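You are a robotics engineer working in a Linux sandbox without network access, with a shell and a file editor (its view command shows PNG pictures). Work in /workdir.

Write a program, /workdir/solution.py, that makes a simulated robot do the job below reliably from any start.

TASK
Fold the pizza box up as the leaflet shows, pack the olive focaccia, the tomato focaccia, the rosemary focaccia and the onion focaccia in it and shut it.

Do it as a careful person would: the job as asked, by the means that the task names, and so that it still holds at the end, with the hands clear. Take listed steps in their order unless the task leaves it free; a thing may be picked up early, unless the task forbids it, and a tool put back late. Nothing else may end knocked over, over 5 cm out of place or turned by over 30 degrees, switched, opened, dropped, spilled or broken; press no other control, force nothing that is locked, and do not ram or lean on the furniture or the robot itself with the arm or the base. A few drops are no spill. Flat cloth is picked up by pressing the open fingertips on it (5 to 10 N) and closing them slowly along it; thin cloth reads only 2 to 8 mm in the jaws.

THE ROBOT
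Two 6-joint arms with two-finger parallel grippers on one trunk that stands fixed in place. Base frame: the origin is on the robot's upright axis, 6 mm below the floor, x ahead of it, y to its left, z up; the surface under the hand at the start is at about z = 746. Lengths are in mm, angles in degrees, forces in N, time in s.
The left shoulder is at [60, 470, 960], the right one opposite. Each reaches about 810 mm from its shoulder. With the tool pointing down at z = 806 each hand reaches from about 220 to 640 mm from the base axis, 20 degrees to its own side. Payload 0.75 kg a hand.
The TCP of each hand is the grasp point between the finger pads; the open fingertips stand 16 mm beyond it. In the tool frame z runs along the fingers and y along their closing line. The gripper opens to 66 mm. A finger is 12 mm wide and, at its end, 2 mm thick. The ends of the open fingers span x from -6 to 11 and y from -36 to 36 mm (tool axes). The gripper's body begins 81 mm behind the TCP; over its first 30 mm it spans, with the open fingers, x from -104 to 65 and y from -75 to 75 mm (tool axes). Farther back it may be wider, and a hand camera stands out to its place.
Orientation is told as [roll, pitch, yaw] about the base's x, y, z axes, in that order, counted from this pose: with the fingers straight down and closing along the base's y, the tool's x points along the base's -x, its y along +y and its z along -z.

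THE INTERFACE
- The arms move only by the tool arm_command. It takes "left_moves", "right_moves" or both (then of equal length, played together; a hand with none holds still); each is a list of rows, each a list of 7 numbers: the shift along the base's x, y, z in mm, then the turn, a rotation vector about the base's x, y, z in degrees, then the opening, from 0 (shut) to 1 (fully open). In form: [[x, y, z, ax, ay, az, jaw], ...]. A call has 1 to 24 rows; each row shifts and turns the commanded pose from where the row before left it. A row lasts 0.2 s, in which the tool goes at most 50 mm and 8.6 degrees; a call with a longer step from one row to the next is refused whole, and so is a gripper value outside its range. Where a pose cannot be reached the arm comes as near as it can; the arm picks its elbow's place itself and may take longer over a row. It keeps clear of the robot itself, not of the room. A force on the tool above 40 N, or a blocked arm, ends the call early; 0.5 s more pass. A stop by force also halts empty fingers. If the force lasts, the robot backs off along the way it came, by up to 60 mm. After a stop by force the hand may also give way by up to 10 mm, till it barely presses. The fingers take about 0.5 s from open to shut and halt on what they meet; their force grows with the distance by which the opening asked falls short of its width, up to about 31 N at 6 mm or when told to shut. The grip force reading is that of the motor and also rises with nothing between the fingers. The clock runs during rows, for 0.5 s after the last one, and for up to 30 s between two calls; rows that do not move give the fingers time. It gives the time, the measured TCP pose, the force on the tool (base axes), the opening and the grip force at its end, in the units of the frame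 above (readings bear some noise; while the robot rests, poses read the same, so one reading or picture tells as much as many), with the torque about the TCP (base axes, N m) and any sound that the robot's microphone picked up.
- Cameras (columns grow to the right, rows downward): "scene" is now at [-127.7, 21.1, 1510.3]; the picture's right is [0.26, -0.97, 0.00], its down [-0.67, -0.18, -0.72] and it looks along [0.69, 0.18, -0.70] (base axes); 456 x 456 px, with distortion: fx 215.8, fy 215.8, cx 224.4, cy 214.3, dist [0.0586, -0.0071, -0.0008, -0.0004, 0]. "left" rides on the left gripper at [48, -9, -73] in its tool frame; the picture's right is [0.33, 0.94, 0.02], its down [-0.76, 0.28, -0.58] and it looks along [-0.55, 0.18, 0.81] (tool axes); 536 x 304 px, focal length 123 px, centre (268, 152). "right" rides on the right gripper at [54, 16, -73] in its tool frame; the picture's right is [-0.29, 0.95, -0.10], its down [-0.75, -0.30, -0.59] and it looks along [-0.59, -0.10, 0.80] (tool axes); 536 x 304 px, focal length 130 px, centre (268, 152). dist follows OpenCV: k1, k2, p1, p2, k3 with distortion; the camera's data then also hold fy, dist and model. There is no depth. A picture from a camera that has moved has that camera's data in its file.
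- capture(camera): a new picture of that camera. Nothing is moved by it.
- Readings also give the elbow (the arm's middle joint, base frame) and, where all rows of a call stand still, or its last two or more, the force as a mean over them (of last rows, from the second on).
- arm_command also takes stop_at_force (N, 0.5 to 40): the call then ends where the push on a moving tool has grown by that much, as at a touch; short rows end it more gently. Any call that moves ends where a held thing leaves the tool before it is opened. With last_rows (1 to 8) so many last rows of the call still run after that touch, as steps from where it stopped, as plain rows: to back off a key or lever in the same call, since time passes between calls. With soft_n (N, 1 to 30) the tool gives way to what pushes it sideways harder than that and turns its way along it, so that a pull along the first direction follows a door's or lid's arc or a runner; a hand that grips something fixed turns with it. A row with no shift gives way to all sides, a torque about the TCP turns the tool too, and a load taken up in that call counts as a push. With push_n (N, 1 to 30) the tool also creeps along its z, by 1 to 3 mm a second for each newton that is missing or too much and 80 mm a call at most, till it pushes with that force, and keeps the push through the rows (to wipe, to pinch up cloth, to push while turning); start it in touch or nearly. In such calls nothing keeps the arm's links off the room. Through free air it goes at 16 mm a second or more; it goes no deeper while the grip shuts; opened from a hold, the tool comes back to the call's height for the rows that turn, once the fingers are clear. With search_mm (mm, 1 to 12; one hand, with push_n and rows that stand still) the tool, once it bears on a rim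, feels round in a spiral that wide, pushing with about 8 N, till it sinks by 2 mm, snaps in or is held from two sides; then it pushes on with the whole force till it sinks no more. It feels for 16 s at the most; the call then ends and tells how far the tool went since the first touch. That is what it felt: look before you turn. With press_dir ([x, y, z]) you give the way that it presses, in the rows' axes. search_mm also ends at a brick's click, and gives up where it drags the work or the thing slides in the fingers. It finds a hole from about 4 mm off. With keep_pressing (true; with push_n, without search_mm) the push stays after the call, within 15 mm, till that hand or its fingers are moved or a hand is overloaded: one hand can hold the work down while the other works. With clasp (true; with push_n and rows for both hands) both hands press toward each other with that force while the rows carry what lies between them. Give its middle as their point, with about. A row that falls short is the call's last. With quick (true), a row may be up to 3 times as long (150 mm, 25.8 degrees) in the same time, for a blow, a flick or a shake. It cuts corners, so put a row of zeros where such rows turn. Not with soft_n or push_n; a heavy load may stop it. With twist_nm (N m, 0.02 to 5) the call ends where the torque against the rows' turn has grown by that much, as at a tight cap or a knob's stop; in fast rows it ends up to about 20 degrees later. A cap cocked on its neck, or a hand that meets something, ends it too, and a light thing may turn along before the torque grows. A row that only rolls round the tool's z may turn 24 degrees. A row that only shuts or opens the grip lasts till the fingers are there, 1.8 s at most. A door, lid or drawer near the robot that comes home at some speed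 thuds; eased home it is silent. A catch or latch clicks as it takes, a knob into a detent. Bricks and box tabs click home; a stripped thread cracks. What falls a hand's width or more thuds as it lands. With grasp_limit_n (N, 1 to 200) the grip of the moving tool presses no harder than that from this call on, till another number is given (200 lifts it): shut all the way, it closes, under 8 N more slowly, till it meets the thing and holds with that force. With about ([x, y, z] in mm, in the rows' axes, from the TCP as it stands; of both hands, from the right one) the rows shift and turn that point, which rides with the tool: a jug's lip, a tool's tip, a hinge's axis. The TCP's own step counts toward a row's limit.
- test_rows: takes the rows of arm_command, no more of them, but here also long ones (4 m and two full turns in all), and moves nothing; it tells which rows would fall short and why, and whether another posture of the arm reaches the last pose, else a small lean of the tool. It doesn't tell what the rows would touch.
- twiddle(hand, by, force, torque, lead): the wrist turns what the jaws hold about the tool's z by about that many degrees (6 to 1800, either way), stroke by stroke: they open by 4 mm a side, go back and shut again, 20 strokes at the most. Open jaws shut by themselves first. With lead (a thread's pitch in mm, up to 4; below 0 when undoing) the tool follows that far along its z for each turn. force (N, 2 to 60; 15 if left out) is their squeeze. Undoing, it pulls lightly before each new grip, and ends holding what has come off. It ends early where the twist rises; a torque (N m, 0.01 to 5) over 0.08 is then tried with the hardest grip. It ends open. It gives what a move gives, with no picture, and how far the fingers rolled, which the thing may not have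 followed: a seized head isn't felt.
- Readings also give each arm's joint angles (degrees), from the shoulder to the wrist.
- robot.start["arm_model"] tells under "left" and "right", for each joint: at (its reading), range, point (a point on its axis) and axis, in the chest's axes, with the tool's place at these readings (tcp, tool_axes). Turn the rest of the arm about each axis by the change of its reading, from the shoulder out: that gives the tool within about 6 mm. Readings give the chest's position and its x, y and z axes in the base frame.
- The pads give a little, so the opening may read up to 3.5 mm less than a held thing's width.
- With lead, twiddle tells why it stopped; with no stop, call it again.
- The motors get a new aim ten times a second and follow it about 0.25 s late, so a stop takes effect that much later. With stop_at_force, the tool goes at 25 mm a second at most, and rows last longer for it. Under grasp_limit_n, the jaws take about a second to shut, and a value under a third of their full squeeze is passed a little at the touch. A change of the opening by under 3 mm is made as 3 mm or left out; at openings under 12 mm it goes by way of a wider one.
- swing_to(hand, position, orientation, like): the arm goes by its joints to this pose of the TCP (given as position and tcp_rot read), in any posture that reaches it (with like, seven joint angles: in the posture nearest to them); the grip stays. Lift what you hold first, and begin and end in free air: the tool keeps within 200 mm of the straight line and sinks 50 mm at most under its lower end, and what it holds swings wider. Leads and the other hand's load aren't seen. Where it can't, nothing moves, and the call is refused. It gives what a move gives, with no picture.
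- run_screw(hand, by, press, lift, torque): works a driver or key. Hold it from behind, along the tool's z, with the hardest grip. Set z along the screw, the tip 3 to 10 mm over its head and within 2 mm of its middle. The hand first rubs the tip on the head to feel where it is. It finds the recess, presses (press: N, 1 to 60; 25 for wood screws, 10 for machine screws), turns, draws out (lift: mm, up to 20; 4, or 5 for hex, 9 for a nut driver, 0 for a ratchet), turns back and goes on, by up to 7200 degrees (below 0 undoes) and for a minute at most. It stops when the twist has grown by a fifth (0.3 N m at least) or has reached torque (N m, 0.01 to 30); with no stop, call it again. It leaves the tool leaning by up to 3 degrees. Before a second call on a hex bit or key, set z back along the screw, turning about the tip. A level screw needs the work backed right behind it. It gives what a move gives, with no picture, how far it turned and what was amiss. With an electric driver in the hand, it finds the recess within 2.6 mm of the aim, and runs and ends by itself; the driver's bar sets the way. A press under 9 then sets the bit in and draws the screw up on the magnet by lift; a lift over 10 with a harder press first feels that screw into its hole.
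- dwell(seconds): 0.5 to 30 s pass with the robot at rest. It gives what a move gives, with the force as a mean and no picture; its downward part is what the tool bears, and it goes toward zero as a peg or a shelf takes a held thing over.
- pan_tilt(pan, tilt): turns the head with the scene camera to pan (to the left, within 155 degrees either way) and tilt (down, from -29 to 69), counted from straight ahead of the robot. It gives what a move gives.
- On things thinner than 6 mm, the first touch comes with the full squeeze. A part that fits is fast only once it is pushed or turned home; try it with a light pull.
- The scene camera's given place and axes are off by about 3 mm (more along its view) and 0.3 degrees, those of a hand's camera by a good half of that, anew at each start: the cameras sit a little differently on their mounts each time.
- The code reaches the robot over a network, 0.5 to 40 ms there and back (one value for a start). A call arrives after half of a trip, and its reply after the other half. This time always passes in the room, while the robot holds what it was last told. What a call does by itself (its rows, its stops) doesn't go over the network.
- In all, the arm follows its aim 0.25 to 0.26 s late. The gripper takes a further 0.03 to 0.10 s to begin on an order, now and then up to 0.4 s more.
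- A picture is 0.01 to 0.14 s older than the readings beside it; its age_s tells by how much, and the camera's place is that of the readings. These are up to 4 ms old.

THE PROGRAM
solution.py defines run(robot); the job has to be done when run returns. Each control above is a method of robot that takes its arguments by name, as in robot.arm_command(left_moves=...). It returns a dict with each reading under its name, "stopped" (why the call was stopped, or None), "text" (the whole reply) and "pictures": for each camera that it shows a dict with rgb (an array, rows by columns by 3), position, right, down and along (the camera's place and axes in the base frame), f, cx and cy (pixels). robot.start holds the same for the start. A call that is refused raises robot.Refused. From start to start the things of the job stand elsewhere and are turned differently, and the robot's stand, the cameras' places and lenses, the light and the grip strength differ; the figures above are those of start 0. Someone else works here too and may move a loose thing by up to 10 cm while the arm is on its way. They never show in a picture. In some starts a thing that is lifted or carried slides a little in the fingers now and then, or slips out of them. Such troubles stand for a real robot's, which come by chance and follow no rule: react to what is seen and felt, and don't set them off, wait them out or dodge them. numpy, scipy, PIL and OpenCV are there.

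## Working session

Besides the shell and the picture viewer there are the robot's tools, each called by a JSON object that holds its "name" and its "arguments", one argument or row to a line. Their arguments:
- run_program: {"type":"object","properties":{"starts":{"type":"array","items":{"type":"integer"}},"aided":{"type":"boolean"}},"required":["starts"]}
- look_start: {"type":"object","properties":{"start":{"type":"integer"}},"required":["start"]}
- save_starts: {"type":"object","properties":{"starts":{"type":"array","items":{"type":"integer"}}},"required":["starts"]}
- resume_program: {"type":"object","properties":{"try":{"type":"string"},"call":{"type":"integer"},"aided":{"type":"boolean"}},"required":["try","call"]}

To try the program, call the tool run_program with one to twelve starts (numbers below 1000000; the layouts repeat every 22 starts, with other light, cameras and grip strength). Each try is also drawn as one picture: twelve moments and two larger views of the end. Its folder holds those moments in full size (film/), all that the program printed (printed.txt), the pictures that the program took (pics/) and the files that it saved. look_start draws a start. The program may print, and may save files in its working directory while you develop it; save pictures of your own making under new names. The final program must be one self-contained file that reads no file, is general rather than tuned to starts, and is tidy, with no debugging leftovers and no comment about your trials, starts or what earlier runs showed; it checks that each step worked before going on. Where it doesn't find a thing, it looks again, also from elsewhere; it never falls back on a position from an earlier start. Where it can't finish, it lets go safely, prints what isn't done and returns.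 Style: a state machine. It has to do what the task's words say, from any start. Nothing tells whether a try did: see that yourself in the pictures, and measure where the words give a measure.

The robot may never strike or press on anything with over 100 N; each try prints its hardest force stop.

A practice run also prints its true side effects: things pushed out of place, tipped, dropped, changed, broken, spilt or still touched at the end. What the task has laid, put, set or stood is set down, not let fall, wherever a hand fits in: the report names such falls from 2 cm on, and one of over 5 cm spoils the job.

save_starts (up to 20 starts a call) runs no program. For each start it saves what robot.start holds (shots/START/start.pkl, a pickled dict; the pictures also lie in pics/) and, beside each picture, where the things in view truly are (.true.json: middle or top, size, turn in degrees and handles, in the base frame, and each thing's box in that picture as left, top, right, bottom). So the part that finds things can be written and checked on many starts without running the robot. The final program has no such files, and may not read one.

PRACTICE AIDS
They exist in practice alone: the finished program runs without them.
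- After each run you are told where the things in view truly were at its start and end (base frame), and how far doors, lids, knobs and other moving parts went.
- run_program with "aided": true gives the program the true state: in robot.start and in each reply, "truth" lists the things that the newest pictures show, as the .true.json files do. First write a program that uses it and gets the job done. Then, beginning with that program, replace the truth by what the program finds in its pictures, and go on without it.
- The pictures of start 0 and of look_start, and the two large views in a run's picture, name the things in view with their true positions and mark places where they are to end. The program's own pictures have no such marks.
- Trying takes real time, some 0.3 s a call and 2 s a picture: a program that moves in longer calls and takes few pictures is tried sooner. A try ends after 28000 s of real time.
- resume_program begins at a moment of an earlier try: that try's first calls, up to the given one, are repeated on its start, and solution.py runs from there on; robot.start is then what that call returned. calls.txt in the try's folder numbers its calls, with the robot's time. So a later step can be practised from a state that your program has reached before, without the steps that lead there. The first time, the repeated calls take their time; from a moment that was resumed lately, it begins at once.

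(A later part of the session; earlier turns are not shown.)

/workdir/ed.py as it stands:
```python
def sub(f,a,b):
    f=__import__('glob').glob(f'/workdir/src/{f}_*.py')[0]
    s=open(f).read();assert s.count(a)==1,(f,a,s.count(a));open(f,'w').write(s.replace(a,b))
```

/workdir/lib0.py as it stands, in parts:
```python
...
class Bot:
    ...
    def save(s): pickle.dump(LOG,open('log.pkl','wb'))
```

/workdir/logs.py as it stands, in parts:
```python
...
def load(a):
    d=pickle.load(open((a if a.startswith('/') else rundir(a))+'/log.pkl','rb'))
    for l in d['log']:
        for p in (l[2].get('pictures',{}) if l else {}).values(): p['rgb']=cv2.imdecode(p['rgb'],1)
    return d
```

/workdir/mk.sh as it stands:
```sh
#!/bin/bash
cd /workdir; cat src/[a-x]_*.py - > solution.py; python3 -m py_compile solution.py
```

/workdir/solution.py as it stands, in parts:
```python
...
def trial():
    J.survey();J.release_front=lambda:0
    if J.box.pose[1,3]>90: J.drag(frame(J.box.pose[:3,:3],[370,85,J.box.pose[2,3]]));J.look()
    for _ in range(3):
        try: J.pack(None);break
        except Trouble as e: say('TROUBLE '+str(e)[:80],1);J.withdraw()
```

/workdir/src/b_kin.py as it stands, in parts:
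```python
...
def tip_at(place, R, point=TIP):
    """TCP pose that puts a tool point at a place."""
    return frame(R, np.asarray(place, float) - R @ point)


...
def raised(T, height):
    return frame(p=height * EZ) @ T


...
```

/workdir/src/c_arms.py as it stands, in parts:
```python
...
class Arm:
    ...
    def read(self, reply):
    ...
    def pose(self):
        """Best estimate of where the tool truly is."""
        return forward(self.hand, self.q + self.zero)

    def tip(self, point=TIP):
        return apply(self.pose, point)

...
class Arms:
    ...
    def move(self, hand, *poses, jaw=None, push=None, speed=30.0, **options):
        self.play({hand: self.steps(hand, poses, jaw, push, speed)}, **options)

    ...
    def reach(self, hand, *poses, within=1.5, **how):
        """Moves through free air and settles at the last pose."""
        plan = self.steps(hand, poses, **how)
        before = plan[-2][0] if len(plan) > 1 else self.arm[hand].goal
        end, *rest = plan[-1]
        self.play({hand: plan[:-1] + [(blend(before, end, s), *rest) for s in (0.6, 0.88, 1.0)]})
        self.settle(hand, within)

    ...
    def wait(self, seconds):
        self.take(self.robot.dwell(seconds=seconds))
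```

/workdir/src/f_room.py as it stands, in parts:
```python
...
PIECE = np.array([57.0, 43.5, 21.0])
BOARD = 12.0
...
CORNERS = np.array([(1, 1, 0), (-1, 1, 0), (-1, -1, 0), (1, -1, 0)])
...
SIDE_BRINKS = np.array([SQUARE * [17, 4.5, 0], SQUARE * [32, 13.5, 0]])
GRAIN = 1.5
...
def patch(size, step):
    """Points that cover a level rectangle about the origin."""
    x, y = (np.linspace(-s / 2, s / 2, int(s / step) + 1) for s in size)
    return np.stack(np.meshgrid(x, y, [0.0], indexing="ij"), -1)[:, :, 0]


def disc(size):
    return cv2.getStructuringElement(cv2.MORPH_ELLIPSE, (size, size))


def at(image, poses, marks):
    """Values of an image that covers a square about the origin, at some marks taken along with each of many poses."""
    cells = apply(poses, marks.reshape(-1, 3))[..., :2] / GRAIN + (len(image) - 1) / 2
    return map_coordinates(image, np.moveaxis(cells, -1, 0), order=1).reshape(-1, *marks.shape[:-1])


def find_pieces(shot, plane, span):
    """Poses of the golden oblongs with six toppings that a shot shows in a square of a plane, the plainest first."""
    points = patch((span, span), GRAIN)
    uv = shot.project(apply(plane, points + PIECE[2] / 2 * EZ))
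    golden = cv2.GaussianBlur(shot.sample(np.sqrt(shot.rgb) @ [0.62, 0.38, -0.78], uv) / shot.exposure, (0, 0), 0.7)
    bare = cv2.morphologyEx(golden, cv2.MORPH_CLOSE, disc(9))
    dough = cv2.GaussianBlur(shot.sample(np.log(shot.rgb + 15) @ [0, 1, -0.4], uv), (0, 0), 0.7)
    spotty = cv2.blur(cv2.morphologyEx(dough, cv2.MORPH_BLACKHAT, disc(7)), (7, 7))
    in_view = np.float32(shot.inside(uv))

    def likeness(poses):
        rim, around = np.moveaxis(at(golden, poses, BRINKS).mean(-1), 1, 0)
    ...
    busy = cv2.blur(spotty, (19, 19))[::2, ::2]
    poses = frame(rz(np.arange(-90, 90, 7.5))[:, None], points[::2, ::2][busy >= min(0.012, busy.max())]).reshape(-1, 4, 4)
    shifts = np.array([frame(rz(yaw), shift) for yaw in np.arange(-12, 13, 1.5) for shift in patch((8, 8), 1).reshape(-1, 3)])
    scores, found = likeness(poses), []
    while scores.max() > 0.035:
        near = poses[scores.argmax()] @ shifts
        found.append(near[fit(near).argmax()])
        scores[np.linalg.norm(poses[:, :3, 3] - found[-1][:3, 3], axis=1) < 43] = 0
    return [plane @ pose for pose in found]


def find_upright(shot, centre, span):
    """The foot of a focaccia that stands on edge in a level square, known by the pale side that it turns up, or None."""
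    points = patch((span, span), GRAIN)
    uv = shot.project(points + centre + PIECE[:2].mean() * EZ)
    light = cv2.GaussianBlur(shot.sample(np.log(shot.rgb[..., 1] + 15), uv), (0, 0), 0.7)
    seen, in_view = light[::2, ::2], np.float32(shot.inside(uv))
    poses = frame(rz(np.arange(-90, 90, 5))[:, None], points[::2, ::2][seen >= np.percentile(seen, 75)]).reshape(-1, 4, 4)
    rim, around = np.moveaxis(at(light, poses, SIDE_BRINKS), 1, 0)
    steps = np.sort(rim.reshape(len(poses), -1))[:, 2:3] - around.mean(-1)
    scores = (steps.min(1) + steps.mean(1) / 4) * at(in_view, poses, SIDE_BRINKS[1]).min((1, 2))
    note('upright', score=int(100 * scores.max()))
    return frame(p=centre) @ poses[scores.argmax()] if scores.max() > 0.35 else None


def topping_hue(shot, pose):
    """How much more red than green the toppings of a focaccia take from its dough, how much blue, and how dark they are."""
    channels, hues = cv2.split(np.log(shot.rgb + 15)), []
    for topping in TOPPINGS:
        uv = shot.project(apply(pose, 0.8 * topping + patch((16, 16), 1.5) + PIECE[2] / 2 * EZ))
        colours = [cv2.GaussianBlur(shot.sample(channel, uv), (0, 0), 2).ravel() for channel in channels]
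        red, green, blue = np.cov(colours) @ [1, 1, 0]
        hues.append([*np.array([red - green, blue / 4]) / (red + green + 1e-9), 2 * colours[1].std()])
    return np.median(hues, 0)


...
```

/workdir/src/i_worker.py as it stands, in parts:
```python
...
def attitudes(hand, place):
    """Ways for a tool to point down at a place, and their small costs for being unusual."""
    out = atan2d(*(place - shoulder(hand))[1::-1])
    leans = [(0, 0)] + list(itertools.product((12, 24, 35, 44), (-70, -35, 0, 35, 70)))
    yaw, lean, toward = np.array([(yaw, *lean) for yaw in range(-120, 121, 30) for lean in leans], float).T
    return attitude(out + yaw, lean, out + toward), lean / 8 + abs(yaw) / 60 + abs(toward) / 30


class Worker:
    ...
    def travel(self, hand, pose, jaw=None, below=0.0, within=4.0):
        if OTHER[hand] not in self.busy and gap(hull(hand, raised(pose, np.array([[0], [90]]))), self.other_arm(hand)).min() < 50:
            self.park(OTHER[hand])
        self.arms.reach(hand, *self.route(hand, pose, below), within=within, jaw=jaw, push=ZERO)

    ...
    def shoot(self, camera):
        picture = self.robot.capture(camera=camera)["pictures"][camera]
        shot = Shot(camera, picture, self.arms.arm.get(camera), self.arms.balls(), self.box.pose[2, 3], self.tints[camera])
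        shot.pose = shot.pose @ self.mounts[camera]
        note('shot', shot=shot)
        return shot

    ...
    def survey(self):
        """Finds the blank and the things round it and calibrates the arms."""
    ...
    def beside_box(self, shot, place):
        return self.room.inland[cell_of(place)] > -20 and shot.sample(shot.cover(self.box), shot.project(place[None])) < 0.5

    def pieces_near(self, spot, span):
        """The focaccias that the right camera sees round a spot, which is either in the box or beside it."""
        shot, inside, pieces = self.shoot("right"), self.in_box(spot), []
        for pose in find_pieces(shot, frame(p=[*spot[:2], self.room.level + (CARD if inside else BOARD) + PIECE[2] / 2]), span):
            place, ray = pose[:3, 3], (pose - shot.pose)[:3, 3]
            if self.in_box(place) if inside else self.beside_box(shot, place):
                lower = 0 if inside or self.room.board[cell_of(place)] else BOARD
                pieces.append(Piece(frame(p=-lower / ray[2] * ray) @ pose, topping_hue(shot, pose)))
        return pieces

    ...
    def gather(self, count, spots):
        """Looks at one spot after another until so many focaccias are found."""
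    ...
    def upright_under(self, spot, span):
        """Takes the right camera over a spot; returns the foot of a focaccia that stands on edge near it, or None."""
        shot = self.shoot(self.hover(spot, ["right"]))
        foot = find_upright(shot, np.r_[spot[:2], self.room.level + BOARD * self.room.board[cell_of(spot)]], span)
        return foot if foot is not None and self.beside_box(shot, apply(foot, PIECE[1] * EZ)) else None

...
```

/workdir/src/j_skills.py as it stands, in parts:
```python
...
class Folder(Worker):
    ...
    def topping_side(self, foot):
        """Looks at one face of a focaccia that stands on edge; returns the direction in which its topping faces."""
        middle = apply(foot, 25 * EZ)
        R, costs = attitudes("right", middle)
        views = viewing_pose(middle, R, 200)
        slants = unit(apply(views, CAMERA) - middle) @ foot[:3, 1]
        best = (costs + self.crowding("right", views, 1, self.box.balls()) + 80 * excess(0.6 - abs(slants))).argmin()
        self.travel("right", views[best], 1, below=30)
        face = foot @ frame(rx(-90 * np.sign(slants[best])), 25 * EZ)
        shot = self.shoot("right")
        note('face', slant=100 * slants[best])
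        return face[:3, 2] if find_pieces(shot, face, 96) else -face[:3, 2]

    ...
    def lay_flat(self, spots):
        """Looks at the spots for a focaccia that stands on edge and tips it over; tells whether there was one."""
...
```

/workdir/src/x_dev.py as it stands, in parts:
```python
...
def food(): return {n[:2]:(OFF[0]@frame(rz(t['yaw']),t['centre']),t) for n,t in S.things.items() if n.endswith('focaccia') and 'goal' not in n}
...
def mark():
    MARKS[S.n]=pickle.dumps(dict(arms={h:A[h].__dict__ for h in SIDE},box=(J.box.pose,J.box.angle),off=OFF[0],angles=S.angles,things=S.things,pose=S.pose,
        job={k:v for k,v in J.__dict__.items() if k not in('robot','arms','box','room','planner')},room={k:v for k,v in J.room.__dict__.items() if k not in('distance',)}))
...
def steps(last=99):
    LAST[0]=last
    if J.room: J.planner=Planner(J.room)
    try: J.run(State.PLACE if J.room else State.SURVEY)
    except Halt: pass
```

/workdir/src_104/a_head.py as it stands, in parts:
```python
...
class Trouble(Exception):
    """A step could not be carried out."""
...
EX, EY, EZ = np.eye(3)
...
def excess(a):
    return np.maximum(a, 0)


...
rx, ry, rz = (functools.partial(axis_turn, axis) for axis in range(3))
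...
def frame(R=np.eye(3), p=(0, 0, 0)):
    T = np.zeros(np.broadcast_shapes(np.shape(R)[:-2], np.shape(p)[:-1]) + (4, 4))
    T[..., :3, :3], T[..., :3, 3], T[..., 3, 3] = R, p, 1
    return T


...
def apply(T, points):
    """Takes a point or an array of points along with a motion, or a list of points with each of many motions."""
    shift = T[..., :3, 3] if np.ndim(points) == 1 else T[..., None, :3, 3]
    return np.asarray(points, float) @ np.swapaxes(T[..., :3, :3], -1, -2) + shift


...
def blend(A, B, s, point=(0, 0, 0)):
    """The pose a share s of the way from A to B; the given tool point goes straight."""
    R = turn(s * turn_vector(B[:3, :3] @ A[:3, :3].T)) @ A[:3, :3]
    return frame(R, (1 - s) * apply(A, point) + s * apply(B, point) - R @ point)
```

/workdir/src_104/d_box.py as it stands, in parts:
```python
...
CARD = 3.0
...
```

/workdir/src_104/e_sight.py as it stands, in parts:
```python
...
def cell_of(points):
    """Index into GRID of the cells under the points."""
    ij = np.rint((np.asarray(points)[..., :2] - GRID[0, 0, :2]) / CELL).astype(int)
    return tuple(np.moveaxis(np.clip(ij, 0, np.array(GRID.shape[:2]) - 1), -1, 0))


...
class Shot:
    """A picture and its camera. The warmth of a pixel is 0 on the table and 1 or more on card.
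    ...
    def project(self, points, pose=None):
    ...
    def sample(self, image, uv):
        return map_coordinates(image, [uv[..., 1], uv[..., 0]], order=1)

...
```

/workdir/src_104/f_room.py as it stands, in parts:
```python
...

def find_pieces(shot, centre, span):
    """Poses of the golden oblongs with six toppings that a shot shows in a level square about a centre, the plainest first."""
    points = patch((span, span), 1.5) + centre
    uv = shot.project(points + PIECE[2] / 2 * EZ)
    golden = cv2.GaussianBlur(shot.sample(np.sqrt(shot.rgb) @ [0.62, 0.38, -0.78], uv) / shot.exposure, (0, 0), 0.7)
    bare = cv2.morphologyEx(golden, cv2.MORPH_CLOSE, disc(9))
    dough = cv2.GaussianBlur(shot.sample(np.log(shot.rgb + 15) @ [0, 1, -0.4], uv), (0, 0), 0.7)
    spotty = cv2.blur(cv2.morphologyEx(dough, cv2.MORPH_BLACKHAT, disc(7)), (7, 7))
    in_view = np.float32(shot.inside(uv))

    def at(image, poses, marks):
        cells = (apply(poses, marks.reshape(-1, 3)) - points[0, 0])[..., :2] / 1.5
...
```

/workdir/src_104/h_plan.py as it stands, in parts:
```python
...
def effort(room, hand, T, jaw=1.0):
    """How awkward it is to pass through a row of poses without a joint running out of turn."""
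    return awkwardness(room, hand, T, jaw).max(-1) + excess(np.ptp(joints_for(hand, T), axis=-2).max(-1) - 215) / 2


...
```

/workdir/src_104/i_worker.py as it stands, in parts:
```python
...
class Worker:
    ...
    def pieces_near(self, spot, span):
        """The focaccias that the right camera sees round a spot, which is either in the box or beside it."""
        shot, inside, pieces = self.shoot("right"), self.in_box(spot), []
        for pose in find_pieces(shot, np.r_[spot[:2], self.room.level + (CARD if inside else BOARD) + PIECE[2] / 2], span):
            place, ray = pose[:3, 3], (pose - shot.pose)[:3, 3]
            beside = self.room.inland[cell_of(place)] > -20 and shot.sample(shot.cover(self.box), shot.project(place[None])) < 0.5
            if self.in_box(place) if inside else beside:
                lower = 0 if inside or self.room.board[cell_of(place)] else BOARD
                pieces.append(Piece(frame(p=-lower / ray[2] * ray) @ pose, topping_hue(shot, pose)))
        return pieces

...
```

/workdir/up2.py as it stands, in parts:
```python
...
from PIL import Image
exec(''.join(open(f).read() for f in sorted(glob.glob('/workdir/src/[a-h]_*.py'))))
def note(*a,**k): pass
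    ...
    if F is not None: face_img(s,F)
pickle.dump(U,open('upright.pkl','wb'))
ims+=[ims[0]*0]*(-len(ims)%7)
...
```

View /workdir/pics/m.png

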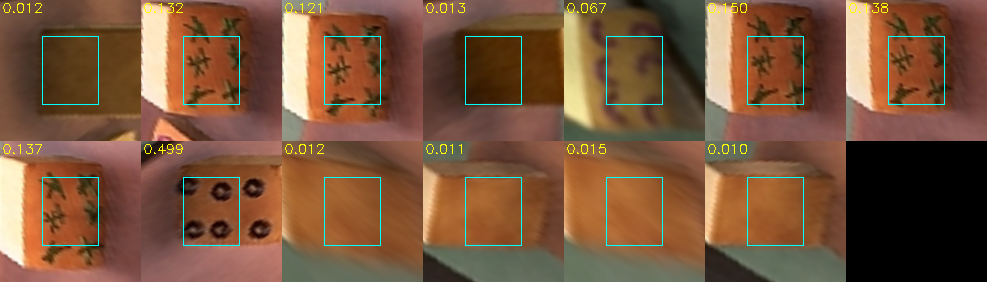

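```bash
cd /workdir && cat > up3.py <<'E'
import glob,pickle
src=''.join(open(f).read() for f in sorted(glob.glob('/workdir/src/[a-h]_*.py'))).replace("note('upright', score=int(100 * scores.max()))","return frame(p=centre)@poses,steps*at(in_view, poses, SIDE_BRINKS[1]).min((1, 2))[:,None]")
exec(src)
V={'now':lambda s:s.min(1)+s.mean(1)/4,'two':lambda s:np.sort(s)[:,:2].mean(1),'three':lambda s:np.sort(s)[:,:3].mean(1),'w':lambda s:np.sort(s)@[.6,.3,.1,0]}
R={k:([],[]) for k in V}
for r,n,pic,o in pickle.load(open('upright.pkl','rb')):
    if r=='109' and n>250: continue
    s=Shot('right',pic,None,np.zeros((0,4)),o['level'],[]);s.pose=o['pose'];d=s.pose[:3,:3]@np.array([0,-.42,.9]);c=s.pose[:3,3]+d*(o['level']+10.5-s.pose[2,3])/d[2]
    P,st=find_upright(s,c,270);up=np.array([F[:2,3] for F,t in o['food'].values() if t['tilt']>80]);dist=cdist(P[:,:2,3],up).min(1)
    for k,f in V.items():
        v=f(st)
        if (dist<12).any(): R[k][0].append(int(100*v[dist<12].max()))
        R[k][1].append(int(100*v[dist>35].max()))
for k,(a,b) in R.items(): print(k,sorted(a),'| false',sorted(b)[::-1][:10])
E
python3 up3.py
python3 - <<'E'
from ed import sub
sub('f','''def topping_hue(''','''def is_topped(shot, face):
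    """Whether the middle of a focaccia's face, given as a pose with z pointing out of it, has dark spots."""
    uv = shot.project(apply(face, patch((34, 28), GRAIN) + PIECE[2] / 2 * EZ))
    dough = cv2.GaussianBlur(shot.sample(np.log(shot.rgb + 15) @ [0.4, 0.6, -0.2], uv), (0, 0), 0.7)
    return np.percentile(cv2.morphologyEx(dough, cv2.MORPH_BLACKHAT, disc(9))[2:-2, 2:-2], 80) > 0.032


def topping_hue(''')
sub('j','''        face = foot @ frame(rx(-90 * np.sign(slants[best])), 25 * EZ)
        shot = self.shoot("right")
        note('face', slant=100 * slants[best])
        return face[:3, 2] if find_pieces(shot, face, 96) else -face[:3, 2]''','''        face = foot @ frame(rx(-90 * np.sign(slants[best])), PIECE[1] / 2 * EZ)
        return face[:3, 2] if is_topped(self.shoot("right"), face) else -face[:3, 2]''')
sub('j','middle = apply(foot, 25 * EZ)','middle = apply(foot, PIECE[1] / 2 * EZ)')
sub('f','''def find_pieces(shot, plane, span):
    """Poses of the golden oblongs with six toppings that a shot shows in a square of a plane, the plainest first."""
    points = patch((span, span), GRAIN)
    uv = shot.project(apply(plane, points + PIECE[2] / 2 * EZ))''','''def find_pieces(shot, centre, span):
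    """Poses of the golden oblongs with six toppings that a shot shows in a level square about a centre, the plainest first."""
    points = patch((span, span), GRAIN)
    uv = shot.project(points + centre + PIECE[2] / 2 * EZ)''')
sub('f','[plane @ pose for pose in found]','[frame(p=centre) @ pose for pose in found]')
sub('i','frame(p=[*spot[:2], self.room.level + (CARD if inside else BOARD) + PIECE[2] / 2])','np.r_[spot[:2], self.room.level + (CARD if inside else BOARD) + PIECE[2] / 2]')
E
./mk.sh <<'E'

def trial():
    J.survey();A.wait(.5);mark();print('mark',S.n)
    foot=J.upright_under(food()['ro'][0][:3,3],120);out,spot=J.topping_side(foot),apply(foot,37*EZ)
    R,costs=attitudes('right',spot)
    strokes=np.stack([tip_at(spot+d*(out-0.36*EZ),R) for d in (29,-22)],1)
    start,end=strokes[(costs+effort(J.room,'right',strokes,0)+40*excess(R[...,2]@out)).argmin()]
    print('out in tool',100*start[:3,:3].T@out)
    J.travel('right',raised(start,60),0,below=30);A.reach('right',start,speed=12)
    for s in np.linspace(0,1.2,7):
        A.move('right',blend(start,end,s),speed=5);J.shoot('right');F,t=food()['ro'];p=A['right'].tip()-foot[:3,3]
        print(f"tip {p@out:.0f} {p[2]:.0f} piece {(F-foot)[:3,3]@out:.0f} {(F-foot)[2,3]:.0f} tilt {t['tilt']}")
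E
```

```text
now [0, 0, 0, 0, 0, 13, 17, 17, 18, 27, 29, 29, 30, 33, 58, 58, 58, 60, 68, 68, 70, 70, 76, 82, 83, 85, 90, 90, 91, 103, 110] | false [83, 70, 65, 49, 42, 42, 42, 40, 40, 40]
two [0, 0, 0, 0, 0, 21, 29, 30, 31, 31, 31, 31, 32, 33, 44, 49, 49, 50, 52, 58, 58, 58, 63, 64, 67, 69, 71, 72, 73, 83, 91] | false [66, 52, 50, 35, 35, 33, 33, 31, 31, 31]
three [0, 0, 0, 0, 0, 28, 43, 45, 45, 45, 47, 52, 52, 53, 53, 54, 55, 56, 57, 61, 63, 65, 67, 67, 72, 72, 72, 73, 75, 87, 94] | false [70, 64, 62, 49, 49, 45, 40, 39, 39, 39]
w [0, 0, 0, 0, 0, 22, 24, 25, 26, 27, 31, 31, 32, 34, 44, 48, 48, 49, 54, 57, 57, 58, 63, 65, 67, 68, 72, 72, 73, 83, 90] | false [66, 55, 52, 38, 33, 33, 32, 32, 30, 29]
```

{"name": "resume_program", "arguments": {
  "try": "106_start231",
  "call": 118,
  "aided": true
}}

```text
start 231: the program ran to its end; ended at 423 s after 74 calls; force stops 0; side effects: none; picture: runs/110_start231/film.png
truly, at the start (base frame, mm): pizza box middle [361.0, 65.0, 736.0], turned -27.0 degrees; olive focaccia middle [307.0, -293.0, 757.0], turned -59.0 degrees; pizza box inside top [362.0, 67.0, 738.0], turned -27.0 degrees; tomato focaccia middle [380.0, -208.0, 757.0], turned 85.0 degrees; rosemary focaccia middle [394.0, -362.0, 757.0], turned -89.0 degrees; onion focaccia middle [435.0, -300.0, 757.0], turned 178.0 degrees; pizza box front wall middle [314.0, -30.0, 736.0], turned to -0.0 degrees (shut 90.0, open 0.0); pizza box wall top middle [302.0, -54.0, 736.0], turned to -0.0 degrees (shut 90.0, open 0.0); pizza box right side middle [474.0, 9.0, 736.0], turned to 0.0 degrees (shut 90.0, open 0.0); pizza box inner wall middle [290.0, -78.0, 736.0], turned to 0.0 degrees (shut 90.0, open 0.0); pizza box right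 front ear middle [426.0, -87.0, 736.0], turned to -0.0 degrees (shut 90.0, open 0.0); pizza box left side middle [249.0, 121.0, 736.0], turned to 0.0 degrees (shut 90.0, open 0.0); pizza box back wall middle [408.0, 160.0, 736.0], turned to -0.0 degrees (shut 90.0, open 0.0); serving board middle [382.0, -288.0, 741.0], turned -140.0 degrees; pizza box right back ear middle [520.0, 103.0, 736.0], turned to 0.0 degrees (shut 90.0, open 0.0); pizza box left back ear middle [296.0, 215.0, 736.0], turned to 0.0 degrees (shut 90.0, open 0.0)
truly, at the end (base frame, mm): pizza box middle [361.0, 65.0, 736.0], turned -27.0 degrees; olive focaccia middle [303.0, -294.0, 775.0], turned -68.0 degrees; pizza box inside top [362.0, 67.0, 738.0], turned -27.0 degrees; tomato focaccia middle [380.0, -208.0, 757.0], turned 85.0 degrees; rosemary focaccia middle [435.0, -399.0, 751.0], turned -128.0 degrees; onion focaccia middle [421.0, -289.0, 757.0], turned 132.0 degrees; serving board middle [382.0, -288.0, 741.0], turned -140.0 degrees; pizza box left lid wing middle [351.0, 304.0, 736.0], turned to 0.0 degrees (shut 90.0, open 0.0); pizza box left back ear middle [296.0, 215.0, 736.0], turned to 0.0 degrees (shut 90.0, open 0.0); pizza box lid flap middle [496.0, 336.0, 736.0], turned to 0.0 degrees (shut 90.0, open 0.0); pizza box right front ear middle [426.0, -87.0, 736.0], turned to -0.0 degrees (shut 90.0, open 0.0); pizza box lid middle [453.0, 250.0, 736.0], turned to 0.0 degrees (shut 90.0, open 0.0); pizza box inner wall middle [290.0, -78.0, 736.0], turned to 0.0 degrees (shut 90.0, open 0.0); pizza box back wall middle [408.0, 160.0, 736.0], turned to -0.0 degrees (shut 90.0, open 0.0); pizza box wall top middle [302.0, -54.0, 736.0], turned to -0.0 degrees (shut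 90.0, open 0.0); pizza box left side middle [249.0, 121.0, 736.0], turned to 0.0 degrees (shut 90.0, open 0.0)
truly, parts that move: pizza box front wall turns from 90 (shut) to 0 (open) degrees: -0 at the start, -0 to -0 on the way, -0 at the end; pizza box wall top turns from 90 (shut) to 0 (open) degrees: -0 at the start, -0 to -0 on the way, -0 at the end; pizza box right side turns from 90 (shut) to 0 (open) degrees: 0 at the start, 0 to 0 on the way, 0 at the end; pizza box inner wall turns from 90 (shut) to 0 (open) degrees: 0 at the start, 0 to 0 on the way, 0 at the end; pizza box right front ear turns from 90 (shut) to 0 (open) degrees: -0 at the start, -0 to -0 on the way, -0 at the end; pizza box left side turns from 90 (shut) to 0 (open) degrees: 0 at the start, 0 to 0 on the way, 0 at the end; pizza box back wall turns from 90 (shut) to 0 (open) degrees: -0 at the start, -0 to -0 on the way, -0 at the end; pizza box right back ear turns from 90 (shut) to 0 (open) degrees: 0 at the start, 0 to 0 on the way, 0 at the end
#48 CAL off[-6 4 2] L[1 -0 0 -3 2 2] R[0 -0 0 1 -1 0] 0.51
mark 53
out in tool [52. 85. -0.]
tip 29 28 piece 3 22 tilt 90
tip 18 33 piece 3 22 tilt 90
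tip 9 37 piece 0 23 tilt 86
tip -2 39 piece -5 24 tilt 71
tip -13 42 piece -48 5 tilt 16
tip -22 47 piece -48 5 tilt 16
tip -32 50 piece -48 5 tilt 16
```

```bash
cd /workdir && python3 - <<'E'
from ed import sub
sub('f',"(steps.min(1) + steps.mean(1) / 4) * at","np.sort(steps)[:, :3].mean(1) * at")
sub('f',"scores.max() > 0.35","scores.max() > 0.4")
sub('i','''        """Takes the right camera over a spot; returns the foot of a focaccia that stands on edge near it, or None."""''',
'''        """Takes the right camera over a spot; returns the foot of a focaccia on edge on or next to the board, or None."""''')
sub('i','''        return foot if foot is not None and self.beside_box(shot, apply(foot, PIECE[1] * EZ)) else None''',
'''        if foot is None or not self.room.board[cell_of(apply(foot, 35 * CORNERS))].any():
            return None
        return foot if self.beside_box(shot, foot[:3, 3]) else None''')
sub('j','''apply(foot, 37 * EZ)
''','''apply(foot, 36 * EZ)
        if self.room.inland[cell_of(spot - 55 * out)] < 0:
            raise Trouble("a focaccia stands too near the table's edge to be tipped over")
''')
sub('j','''        self.arms.move("right", end, raised(end, 50), speed=5)
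''','''        self.arms.move("right", end, speed=3)
        self.arms.move("right", raised(end, 50))
''')
sub('j','''        if len(pieces) < len(wanted) and self.lay_flat(spots):
            pieces = self.gather(len(wanted), spots)
''','''        for _ in range(3):
            if len(pieces) >= len(wanted) or not self.lay_flat(spots):
                break
            pieces = self.gather(len(wanted), spots)
''')
E
sed -i 's/\[370,85,/[350,100,/' standing.txt; ./mk.sh < standing.txt
```

```text
(no output)
```

{"name": "resume_program", "arguments": {
  "try": "106_start231",
  "call": 118,
  "aided": true
}}

```text
start 231: the program ran to its end; ended at 719 s after 220 calls; force stops 0; side effects: none; picture: runs/111_start231/film.png
truly, at the start (base frame, mm): pizza box middle [361.0, 65.0, 736.0], turned -27.0 degrees; olive focaccia middle [307.0, -293.0, 757.0], turned -59.0 degrees; pizza box inside top [362.0, 67.0, 738.0], turned -27.0 degrees; tomato focaccia middle [380.0, -208.0, 757.0], turned 85.0 degrees; rosemary focaccia middle [394.0, -362.0, 757.0], turned -89.0 degrees; onion focaccia middle [435.0, -300.0, 757.0], turned 178.0 degrees; pizza box front wall middle [314.0, -30.0, 736.0], turned to -0.0 degrees (shut 90.0, open 0.0); pizza box wall top middle [302.0, -54.0, 736.0], turned to -0.0 degrees (shut 90.0, open 0.0); pizza box right side middle [474.0, 9.0, 736.0], turned to 0.0 degrees (shut 90.0, open 0.0); pizza box inner wall middle [290.0, -78.0, 736.0], turned to 0.0 degrees (shut 90.0, open 0.0); pizza box right front ear middle [426.0, -87.0, 736.0], turned to -0.0 degrees (shut 90.0, open 0.0); pizza box left side middle [249.0, 121.0, 736.0], turned to 0.0 degrees (shut 90.0, open 0.0); pizza box back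 wall middle [408.0, 160.0, 736.0], turned to -0.0 degrees (shut 90.0, open 0.0); serving board middle [382.0, -288.0, 741.0], turned -140.0 degrees; pizza box right back ear middle [520.0, 103.0, 736.0], turned to 0.0 degrees (shut 90.0, open 0.0); pizza box left back ear middle [296.0, 215.0, 736.0], turned to 0.0 degrees (shut 90.0, open 0.0)
truly, at the end (base frame, mm): pizza box middle [361.0, 65.0, 736.0], turned -27.0 degrees; olive focaccia middle [410.0, 84.0, 747.0], turned 63.0 degrees; pizza box inside top [362.0, 66.0, 738.0], turned -27.0 degrees; tomato focaccia middle [345.0, 117.0, 747.0], turned -117.0 degrees; rosemary focaccia middle [441.0, -401.0, 750.0], turned -133.0 degrees; onion focaccia middle [421.0, -289.0, 757.0], turned 132.0 degrees; serving board middle [382.0, -288.0, 741.0], turned -140.0 degrees; pizza box left lid wing middle [351.0, 304.0, 736.0], turned to 0.0 degrees (shut 90.0, open 0.0); pizza box left back ear middle [296.0, 215.0, 736.0], turned to 0.0 degrees (shut 90.0, open 0.0); pizza box lid flap middle [496.0, 335.0, 736.0], turned to -0.0 degrees (shut 90.0, open 0.0); pizza box lid middle [453.0, 249.0, 736.0], turned to 0.0 degrees (shut 90.0, open 0.0); pizza box right front ear middle [426.0, -87.0, 736.0], turned to 0.0 degrees (shut 90.0, open 0.0); pizza box back wall middle [408.0, 160.0, 736.0], turned to -0.0 degrees (shut 90.0, open 0.0); pizza box left side middle [249.0, 121.0, 736.0], turned to 0.0 degrees (shut 90.0, open 0.0); pizza box inner wall middle [290.0, -78.0, 736.0], turned to -0.0 degrees (shut 90.0, open 0.0); pizza box right lid wing middle [558.0, 201.0, 736.0], turned to 0.0 degrees (shut 90.0, open 0.0)
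truly, parts that move: pizza box front wall turns from 90 (shut) to 0 (open) degrees: -0 at the start, -0 to -0 on the way, 0 at the end; pizza box wall top turns from 90 (shut) to 0 (open) degrees: -0 at the start, -0 to -0 on the way, -0 at the end; pizza box right side turns from 90 (shut) to 0 (open) degrees: 0 at the start, 0 to 0 on the way, 0 at the end; pizza box inner wall turns from 90 (shut) to 0 (open) degrees: 0 at the start, 0 to 0 on the way, -0 at the end; pizza box right front ear turns from 90 (shut) to 0 (open) degrees: -0 at the start, -0 to -0 on the way, 0 at the end; pizza box left side turns from 90 (shut) to 0 (open) degrees: 0 at the start, 0 to 0 on the way, 0 at the end; pizza box back wall turns from 90 (shut) to 0 (open) degrees: -0 at the start, -0 to -0 on the way, -0 at the end; pizza box right back ear turns from 90 (shut) to 0 (open) degrees: 0 at the start, 0 to 0 on the way, 0 at the end
#48 CAL off[-6 4 2] L[1 -0 0 -3 2 2] R[0 -0 0 1 -1 0] 0.50
#54 PACKED 0/0 0 [361 65]y-26
#81 tipped ro tilt17 [441.0, -401.0, 750.0]
#113 tipped ol tilt0 [302.0, -254.0, 757.0]
#136 PACKED 1/1 0 ol[35 39 11]-1 [361 65]y-26
#163 PACKED 2/2 0 ol[35 39 11]-1 to[-38 39 11]-1 [361 65]y-26
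TROUBLE the views of a focaccia do not agree
#184 PACKED 2/2 0 ol[35 39 11]-1 to[-38 39 11]-1 [361 65]y-26
TROUBLE the views of a focaccia do not agree
#203 PACKED 2/2 0 ol[35 39 11]-1 to[-38 39 11]-1 [361 65]y-26
TROUBLE the views of a focaccia do not agree
```

{"name": "resume_program", "arguments": {
  "try": "106_start233",
  "call": 85,
  "aided": true
}}

```text
start 233: the program ran to its end; ended at 578 s after 211 calls; force stops 0; side effects: none; picture: runs/112_start233/film.png
truly, at the start (base frame, mm): pizza box middle [382.0, 184.0, 746.0], turned 5.0 degrees; olive focaccia middle [551.0, -109.0, 768.0], turned 175.0 degrees; pizza box inside top [381.0, 186.0, 748.0], turned 5.0 degrees; tomato focaccia middle [562.0, -199.0, 768.0], turned 174.0 degrees; rosemary focaccia middle [473.0, -211.0, 768.0], turned -137.0 degrees; onion focaccia middle [444.0, -122.0, 768.0], turned 15.0 degrees; serving board middle [523.0, -156.0, 751.0], turned -76.0 degrees; pizza box left side middle [256.0, 173.0, 746.0], turned to 0.0 degrees (shut 90.0, open 0.0); pizza box inner wall middle [395.0, 24.0, 746.0], turned to 0.0 degrees (shut 90.0, open 0.0); pizza box left front ear middle [266.0, 66.0, 746.0], turned to -0.0 degrees (shut 90.0, open 0.0); pizza box front wall middle [391.0, 78.0, 746.0], turned to -0.0 degrees (shut 90.0, open 0.0); pizza box wall top middle [393.0, 51.0, 746.0], turned to -0.0 degrees (shut 90.0, open 0.0); pizza box left back ear middle [248.0, 278.0, 746.0], turned to 0.0 degrees (shut 90.0, open 0.0); pizza box back wall middle [373.0, 289.0, 746.0], turned to -0.0 degrees (shut 90.0, open 0.0); pizza box right side middle [507.0, 195.0, 746.0], turned to 0.0 degrees (shut 90.0, open 0.0); pizza box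 right front ear middle [516.0, 88.0, 746.0], turned to -0.0 degrees (shut 90.0, open 0.0)
truly, at the end (base frame, mm): pizza box middle [349.0, 99.0, 746.0], turned 5.0 degrees; olive focaccia middle [381.0, 138.0, 758.0], turned -84.0 degrees; pizza box inside top [349.0, 101.0, 748.0], turned 5.0 degrees; tomato focaccia middle [309.0, 130.0, 758.0], turned 96.0 degrees; rosemary focaccia middle [387.0, 71.0, 758.0], turned -84.0 degrees; onion focaccia middle [313.0, 64.0, 758.0], turned 94.0 degrees; pizza box front wall middle [359.0, -6.0, 746.0], turned to 0.0 degrees (shut 90.0, open 0.0); pizza box wall top middle [362.0, -34.0, 746.0], turned to 0.1 degrees (shut 90.0, open 0.0); pizza box left side middle [224.0, 87.0, 746.0], turned to 0.0 degrees (shut 90.0, open 0.0); pizza box left front ear middle [234.0, -20.0, 746.0], turned to 0.0 degrees (shut 90.0, open 0.0); pizza box inner wall middle [364.0, -60.0, 746.0], turned to 0.0 degrees (shut 90.0, open 0.0); pizza box back wall middle [339.0, 204.0, 746.0], turned to 0.0 degrees (shut 90.0, open 0.0); pizza box right side middle [474.0, 111.0, 746.0], turned to 0.0 degrees (shut 90.0, open 0.0); pizza box right front ear middle [484.0, 4.0, 746.0], turned to 0.0 degrees (shut 90.0, open 0.0); pizza box left back ear middle [214.0, 192.0, 746.0], turned to 0.0 degrees (shut 90.0, open 0.0); pizza box left lid wing middle [214.0, 296.0, 746.0], turned to 0.1 degrees (shut 90.0, open 0.0)
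truly, parts that move: pizza box left side turns from 90 (shut) to 0 (open) degrees: 0 at the start, 0 to 0 on the way, 0 at the end; pizza box inner wall turns from 90 (shut) to 0 (open) degrees: 0 at the start, 0 to 0 on the way, 0 at the end; pizza box left front ear turns from 90 (shut) to 0 (open) degrees: -0 at the start, -0 to -0 on the way, 0 at the end; pizza box front wall turns from 90 (shut) to 0 (open) degrees: -0 at the start, -0 to -0 on the way, 0 at the end; pizza box wall top turns from 90 (shut) to 0 (open) degrees: -0 at the start, -0 to 0.1 on the way, 0.1 at the end; pizza box left back ear turns from 90 (shut) to 0 (open) degrees: 0 at the start, 0 to 0 on the way, 0 at the end; pizza box back wall turns from 90 (shut) to 0 (open) degrees: -0 at the start, -0 to -0 on the way, 0 at the end; pizza box right side turns from 90 (shut) to 0 (open) degrees: 0 at the start, 0 to 0 on the way, 0 at the end
#50 CAL off[1 1 2] L[-0 0 -0 -0 -0 -2] R[-1 -0 -0 3 0 1] 0.46
#81 PACKED 0/0 0 [349 98]y5
#106 tipped on tilt0 [476.0, -130.0, 768.0]
#138 PACKED 1/1 0 ol[35 36 12]0 [349 99]y6
#165 PACKED 2/2 0 ol[35 36 12]0 to[-37 35 12]0 [349 99]y6
#191 PACKED 3/3 0 ol[35 36 12]0 to[-37 35 12]0 ro[35 -31 12]0 [349 99]y6
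#211 PACKED 4/4 0 ol[35 36 12]0 to[-37 35 12]0 ro[35 -31 12]0 on[-39 -31 12]-2 [349 99]y6
```

{"name": "resume_program", "arguments": {
  "try": "106_start224",
  "call": 102,
  "aided": true
}}

```text
start 224: the program ran to its end; ended at 731 s after 248 calls; force stops 0; side effects: tomato focaccia broken; picture: runs/113_start224/film.png
truly, at the start (base frame, mm): pizza box middle [447.0, 167.0, 746.0], turned -11.0 degrees; olive focaccia middle [276.0, -319.0, 766.0], turned 147.0 degrees; pizza box inside top [448.0, 169.0, 747.0], turned -11.0 degrees; tomato focaccia middle [362.0, -326.0, 766.0], turned 167.0 degrees; rosemary focaccia middle [384.0, -241.0, 766.0], turned 145.0 degrees; onion focaccia middle [286.0, -219.0, 766.0], turned 100.0 degrees; pizza box left front ear middle [303.0, 87.0, 746.0], turned to -0.0 degrees (shut 90.0, open 0.0); pizza box wall top middle [421.0, 37.0, 746.0], turned to -0.0 degrees (shut 90.0, open 0.0); pizza box front wall middle [426.0, 64.0, 746.0], turned to -0.0 degrees (shut 90.0, open 0.0); pizza box inner wall middle [416.0, 11.0, 746.0], turned to -0.0 degrees (shut 90.0, open 0.0); pizza box left side middle [324.0, 192.0, 746.0], turned to 0.0 degrees (shut 90.0, open 0.0); pizza box right front ear middle [549.0, 37.0, 746.0], turned to -0.0 degrees (shut 90.0, open 0.0); pizza box right side middle [571.0, 142.0, 746.0], turned to 0.0 degrees (shut 90.0, open 0.0); pizza box left back ear middle [345.0, 295.0, 746.0], turned to 0.0 degrees (shut 90.0, open 0.0); pizza box back wall middle [469.0, 271.0, 746.0], turned to -0.0 degrees (shut 90.0, open 0.0); serving board middle [335.0, -274.0, 750.0], turned -4.0 degrees
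truly, at the end (base frame, mm): pizza box middle [354.0, 96.0, 746.0], turned -10.0 degrees; olive focaccia middle [395.0, 127.0, 757.0], turned 78.0 degrees; pizza box inside top [355.0, 98.0, 747.0], turned -10.0 degrees; tomato focaccia middle [326.0, 151.0, 754.0], turned -101.0 degrees; rosemary focaccia middle [383.0, 59.0, 757.0], turned -101.0 degrees; onion focaccia middle [311.0, 83.0, 757.0], turned -101.0 degrees; pizza box inner wall middle [326.0, -62.0, 746.0], turned to -0.0 degrees (shut 90.0, open 0.0); pizza box right front ear middle [459.0, -32.0, 746.0], turned to 0.0 degrees (shut 90.0, open 0.0); pizza box wall top middle [331.0, -35.0, 746.0], turned to 0.1 degrees (shut 90.0, open 0.0); serving board middle [336.0, -274.0, 750.0], turned -4.0 degrees; pizza box front wall middle [336.0, -8.0, 746.0], turned to 0.0 degrees (shut 90.0, open 0.0); pizza box left lid wing middle [278.0, 322.0, 746.0], turned to 0.1 degrees (shut 90.0, open 0.0); pizza box left back ear middle [250.0, 222.0, 746.0], turned to 0.0 degrees (shut 90.0, open 0.0); pizza box lid middle [391.0, 299.0, 746.0], turned to -0.0 degrees (shut 90.0, open 0.0); pizza box back wall middle [373.0, 200.0, 746.0], turned to 0.0 degrees (shut 90.0, open 0.0); pizza box lid flap middle [408.0, 393.0, 746.0], turned to 0.0 degrees (shut 90.0, open 0.0)
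truly, parts that move: pizza box left front ear turns from 90 (shut) to 0 (open) degrees: -0 at the start, -0 to -0 on the way, 0 at the end; pizza box wall top turns from 90 (shut) to 0 (open) degrees: -0 at the start, -0 to 0.1 on the way, 0.1 at the end; pizza box front wall turns from 90 (shut) to 0 (open) degrees: -0 at the start, -0 to -0 on the way, 0 at the end; pizza box inner wall turns from 90 (shut) to 0 (open) degrees: -0 at the start, -0 to -0 on the way, -0 at the end; pizza box left side turns from 90 (shut) to 0 (open) degrees: 0 at the start, 0 to 0 on the way, 0 at the end; pizza box right front ear turns from 90 (shut) to 0 (open) degrees: -0 at the start, -0 to -0 on the way, 0 at the end; pizza box right side turns from 90 (shut) to 0 (open) degrees: 0 at the start, 0 to 0 on the way, 0 at the end; pizza box left back ear turns from 90 (shut) to 0 (open) degrees: 0 at the start, 0 to 0 on the way, 0 at the end
#46 CAL off[0 2 0] L[0 0 0 -2 0 -2] R[-0 -0 0 1 -1 1] 0.48
#76 PACKED 0/0 0 [354 96]y-10
#103 tipped ol tilt19 [270.0, -370.0, 764.0]
TROUBLE a focaccia is no longer where it was
#113 PACKED 0/0 0 [354 96]y-10
#136 PACKED 0/1 0 ol[36 39 11]-1 [354 96]y-10
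#166 PACKED 0/2 0 ol[36 39 11]-1 to[-36 49 8]-0 [354 96]y-10
#188 PACKED 0/3 0 ol[36 39 11]-1 to[-36 49 8]-0 ro[38 -30 11]-0 [354 96]y-10
#218 PACKED 0/4 0 ol[36 39 11]-1 to[-36 49 8]-0 ro[38 -30 11]-0 on[-38 -21 11]-0 [354 96]y-10
```

```bash
cd /workdir && sed -n '/^#163 PACKED/,/TROUBLE/p' runs/111_start231/detail.txt | cut -c1-70; sed -n '/^#103 tipped/,/^#136/p' runs/113_start224/detail.txt | cut -c1-80; python3 fl.py 113 136 218 | cut -c1-100; cp pics/m.png pics/m2.png; python3 fl.py 111 $(sed -n '/^#163 PACKED/,/TROUBLE/p' runs/111_start231/detail.txt | grep piece | head -4 | sed -E 's/#([0-9]+).*/\1/') | cut -c1-60; python3 -c "
from PIL import Image;import numpy as np
Image.fromarray(np.vstack([np.array(Image.open(f'/workdir/pics/{n}.png')) for n in ('m','m2')])).save('/workdir/pics/m.png')"
```

```text
#163 PACKED 2/2 0 ol[35 39 11]-1 to[-38 39 11]-1 [361 65]y-26
#165 hues [[-25, 0, 20], [7, 14, 35]] [361 65]y-27
#165 grips pitch=15 lean=15 cost=1.5 [361 65]y-27
#167 piece ro err[4 -0 7] 1 moved=26.3 [361 65]y-26
#167 grips pitch=15 lean=15 cost=1.5 [361 65]y-26
#169 piece ro err[6 -5 7] -20 moved=18.0 [361 65]y-26
#172 piece ro err[6 -16 7] -1 moved=23.0 [361 65]y-26
#172 grips pitch=15 lean=15 cost=1.5 [361 65]y-26
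#174 piece ro err[5 1 7] 2 moved=18.5 [361 65]y-26
#177 piece ro err[10 -6 7] -13 moved=17.4 [361 65]y-26
#177 grips pitch=15 lean=15 cost=1.5 [361 65]y-26
#179 piece ro err[5 -0 7] 2 moved=16.8 [361 65]y-26
#181 piece ro err[13 -5 7] -17 moved=20.4 [361 65]y-26
TROUBLE the views of a focaccia do not agree
#103 tipped ol tilt19 [270.0, -370.0, 764.0]
#105 hues [[-72, 23, 20], [-13, 17, 36], [-71, 8, 14], [4, 17, 11]] [354 96]y-10
#105 grips pitch=25 lean=27 cost=31.3 [354 96]y-10
#107 piece ol err[17 7 3] 4 moved=12.2 [354 96]y-10
TROUBLE a focaccia is no longer where it was
#113 PACKED 0/0 0 [354 96]y-10
#115 hues [[-73, 23, 21], [-15, 18, 35], [3, 18, 9], [-70, 8, 14]] [354 96]y-10
#115 grips pitch=25 lean=27 cost=31.3 [354 96]y-10
#117 piece ol err[0 8 -9] 4 moved=5.7 [354 96]y-10
#119 piece ol err[0 9 -9] 4 moved=0.3 [354 96]y-10
#123 GRASP r[1 -481 5] off[1 -1 -2] F[1 -0 1] w42 [354 96]y-10
#132 SET r[37 28 9] off[1 -0 1] F[-1 -3 -1] w42 [354 96]y-10
#136 PACKED 0/1 0 ol[36 39 11]-1 [354 96]y-10
136 [0.02  0.017] 13.056528 {'ol': [61.0, 46.0, 20.0], 'to': [61.0, 46.0, 20.0], 'ro': [61.0, 46.0, 
218 [0.032 0.03  0.025 0.024] 13.277843 {'ol': [61.0, 46.0, 20.0], 'to': [61.0, 46.0, 20.0], 'ro': [
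167 [0.063 0.024 0.017 0.017 0.016] 12.01188 {'ol': [55.0, 4
169 [0.067 0.017 0.016] 12.022987 {'ol': [55.0, 42.0, 19.0],
172 [0.069 0.024 0.023 0.02  0.019 0.018 0.018 0.016] 4.9963
174 [0.062 0.018 0.017] 11.725335 {'ol': [55.0, 42.0, 19.0],
```

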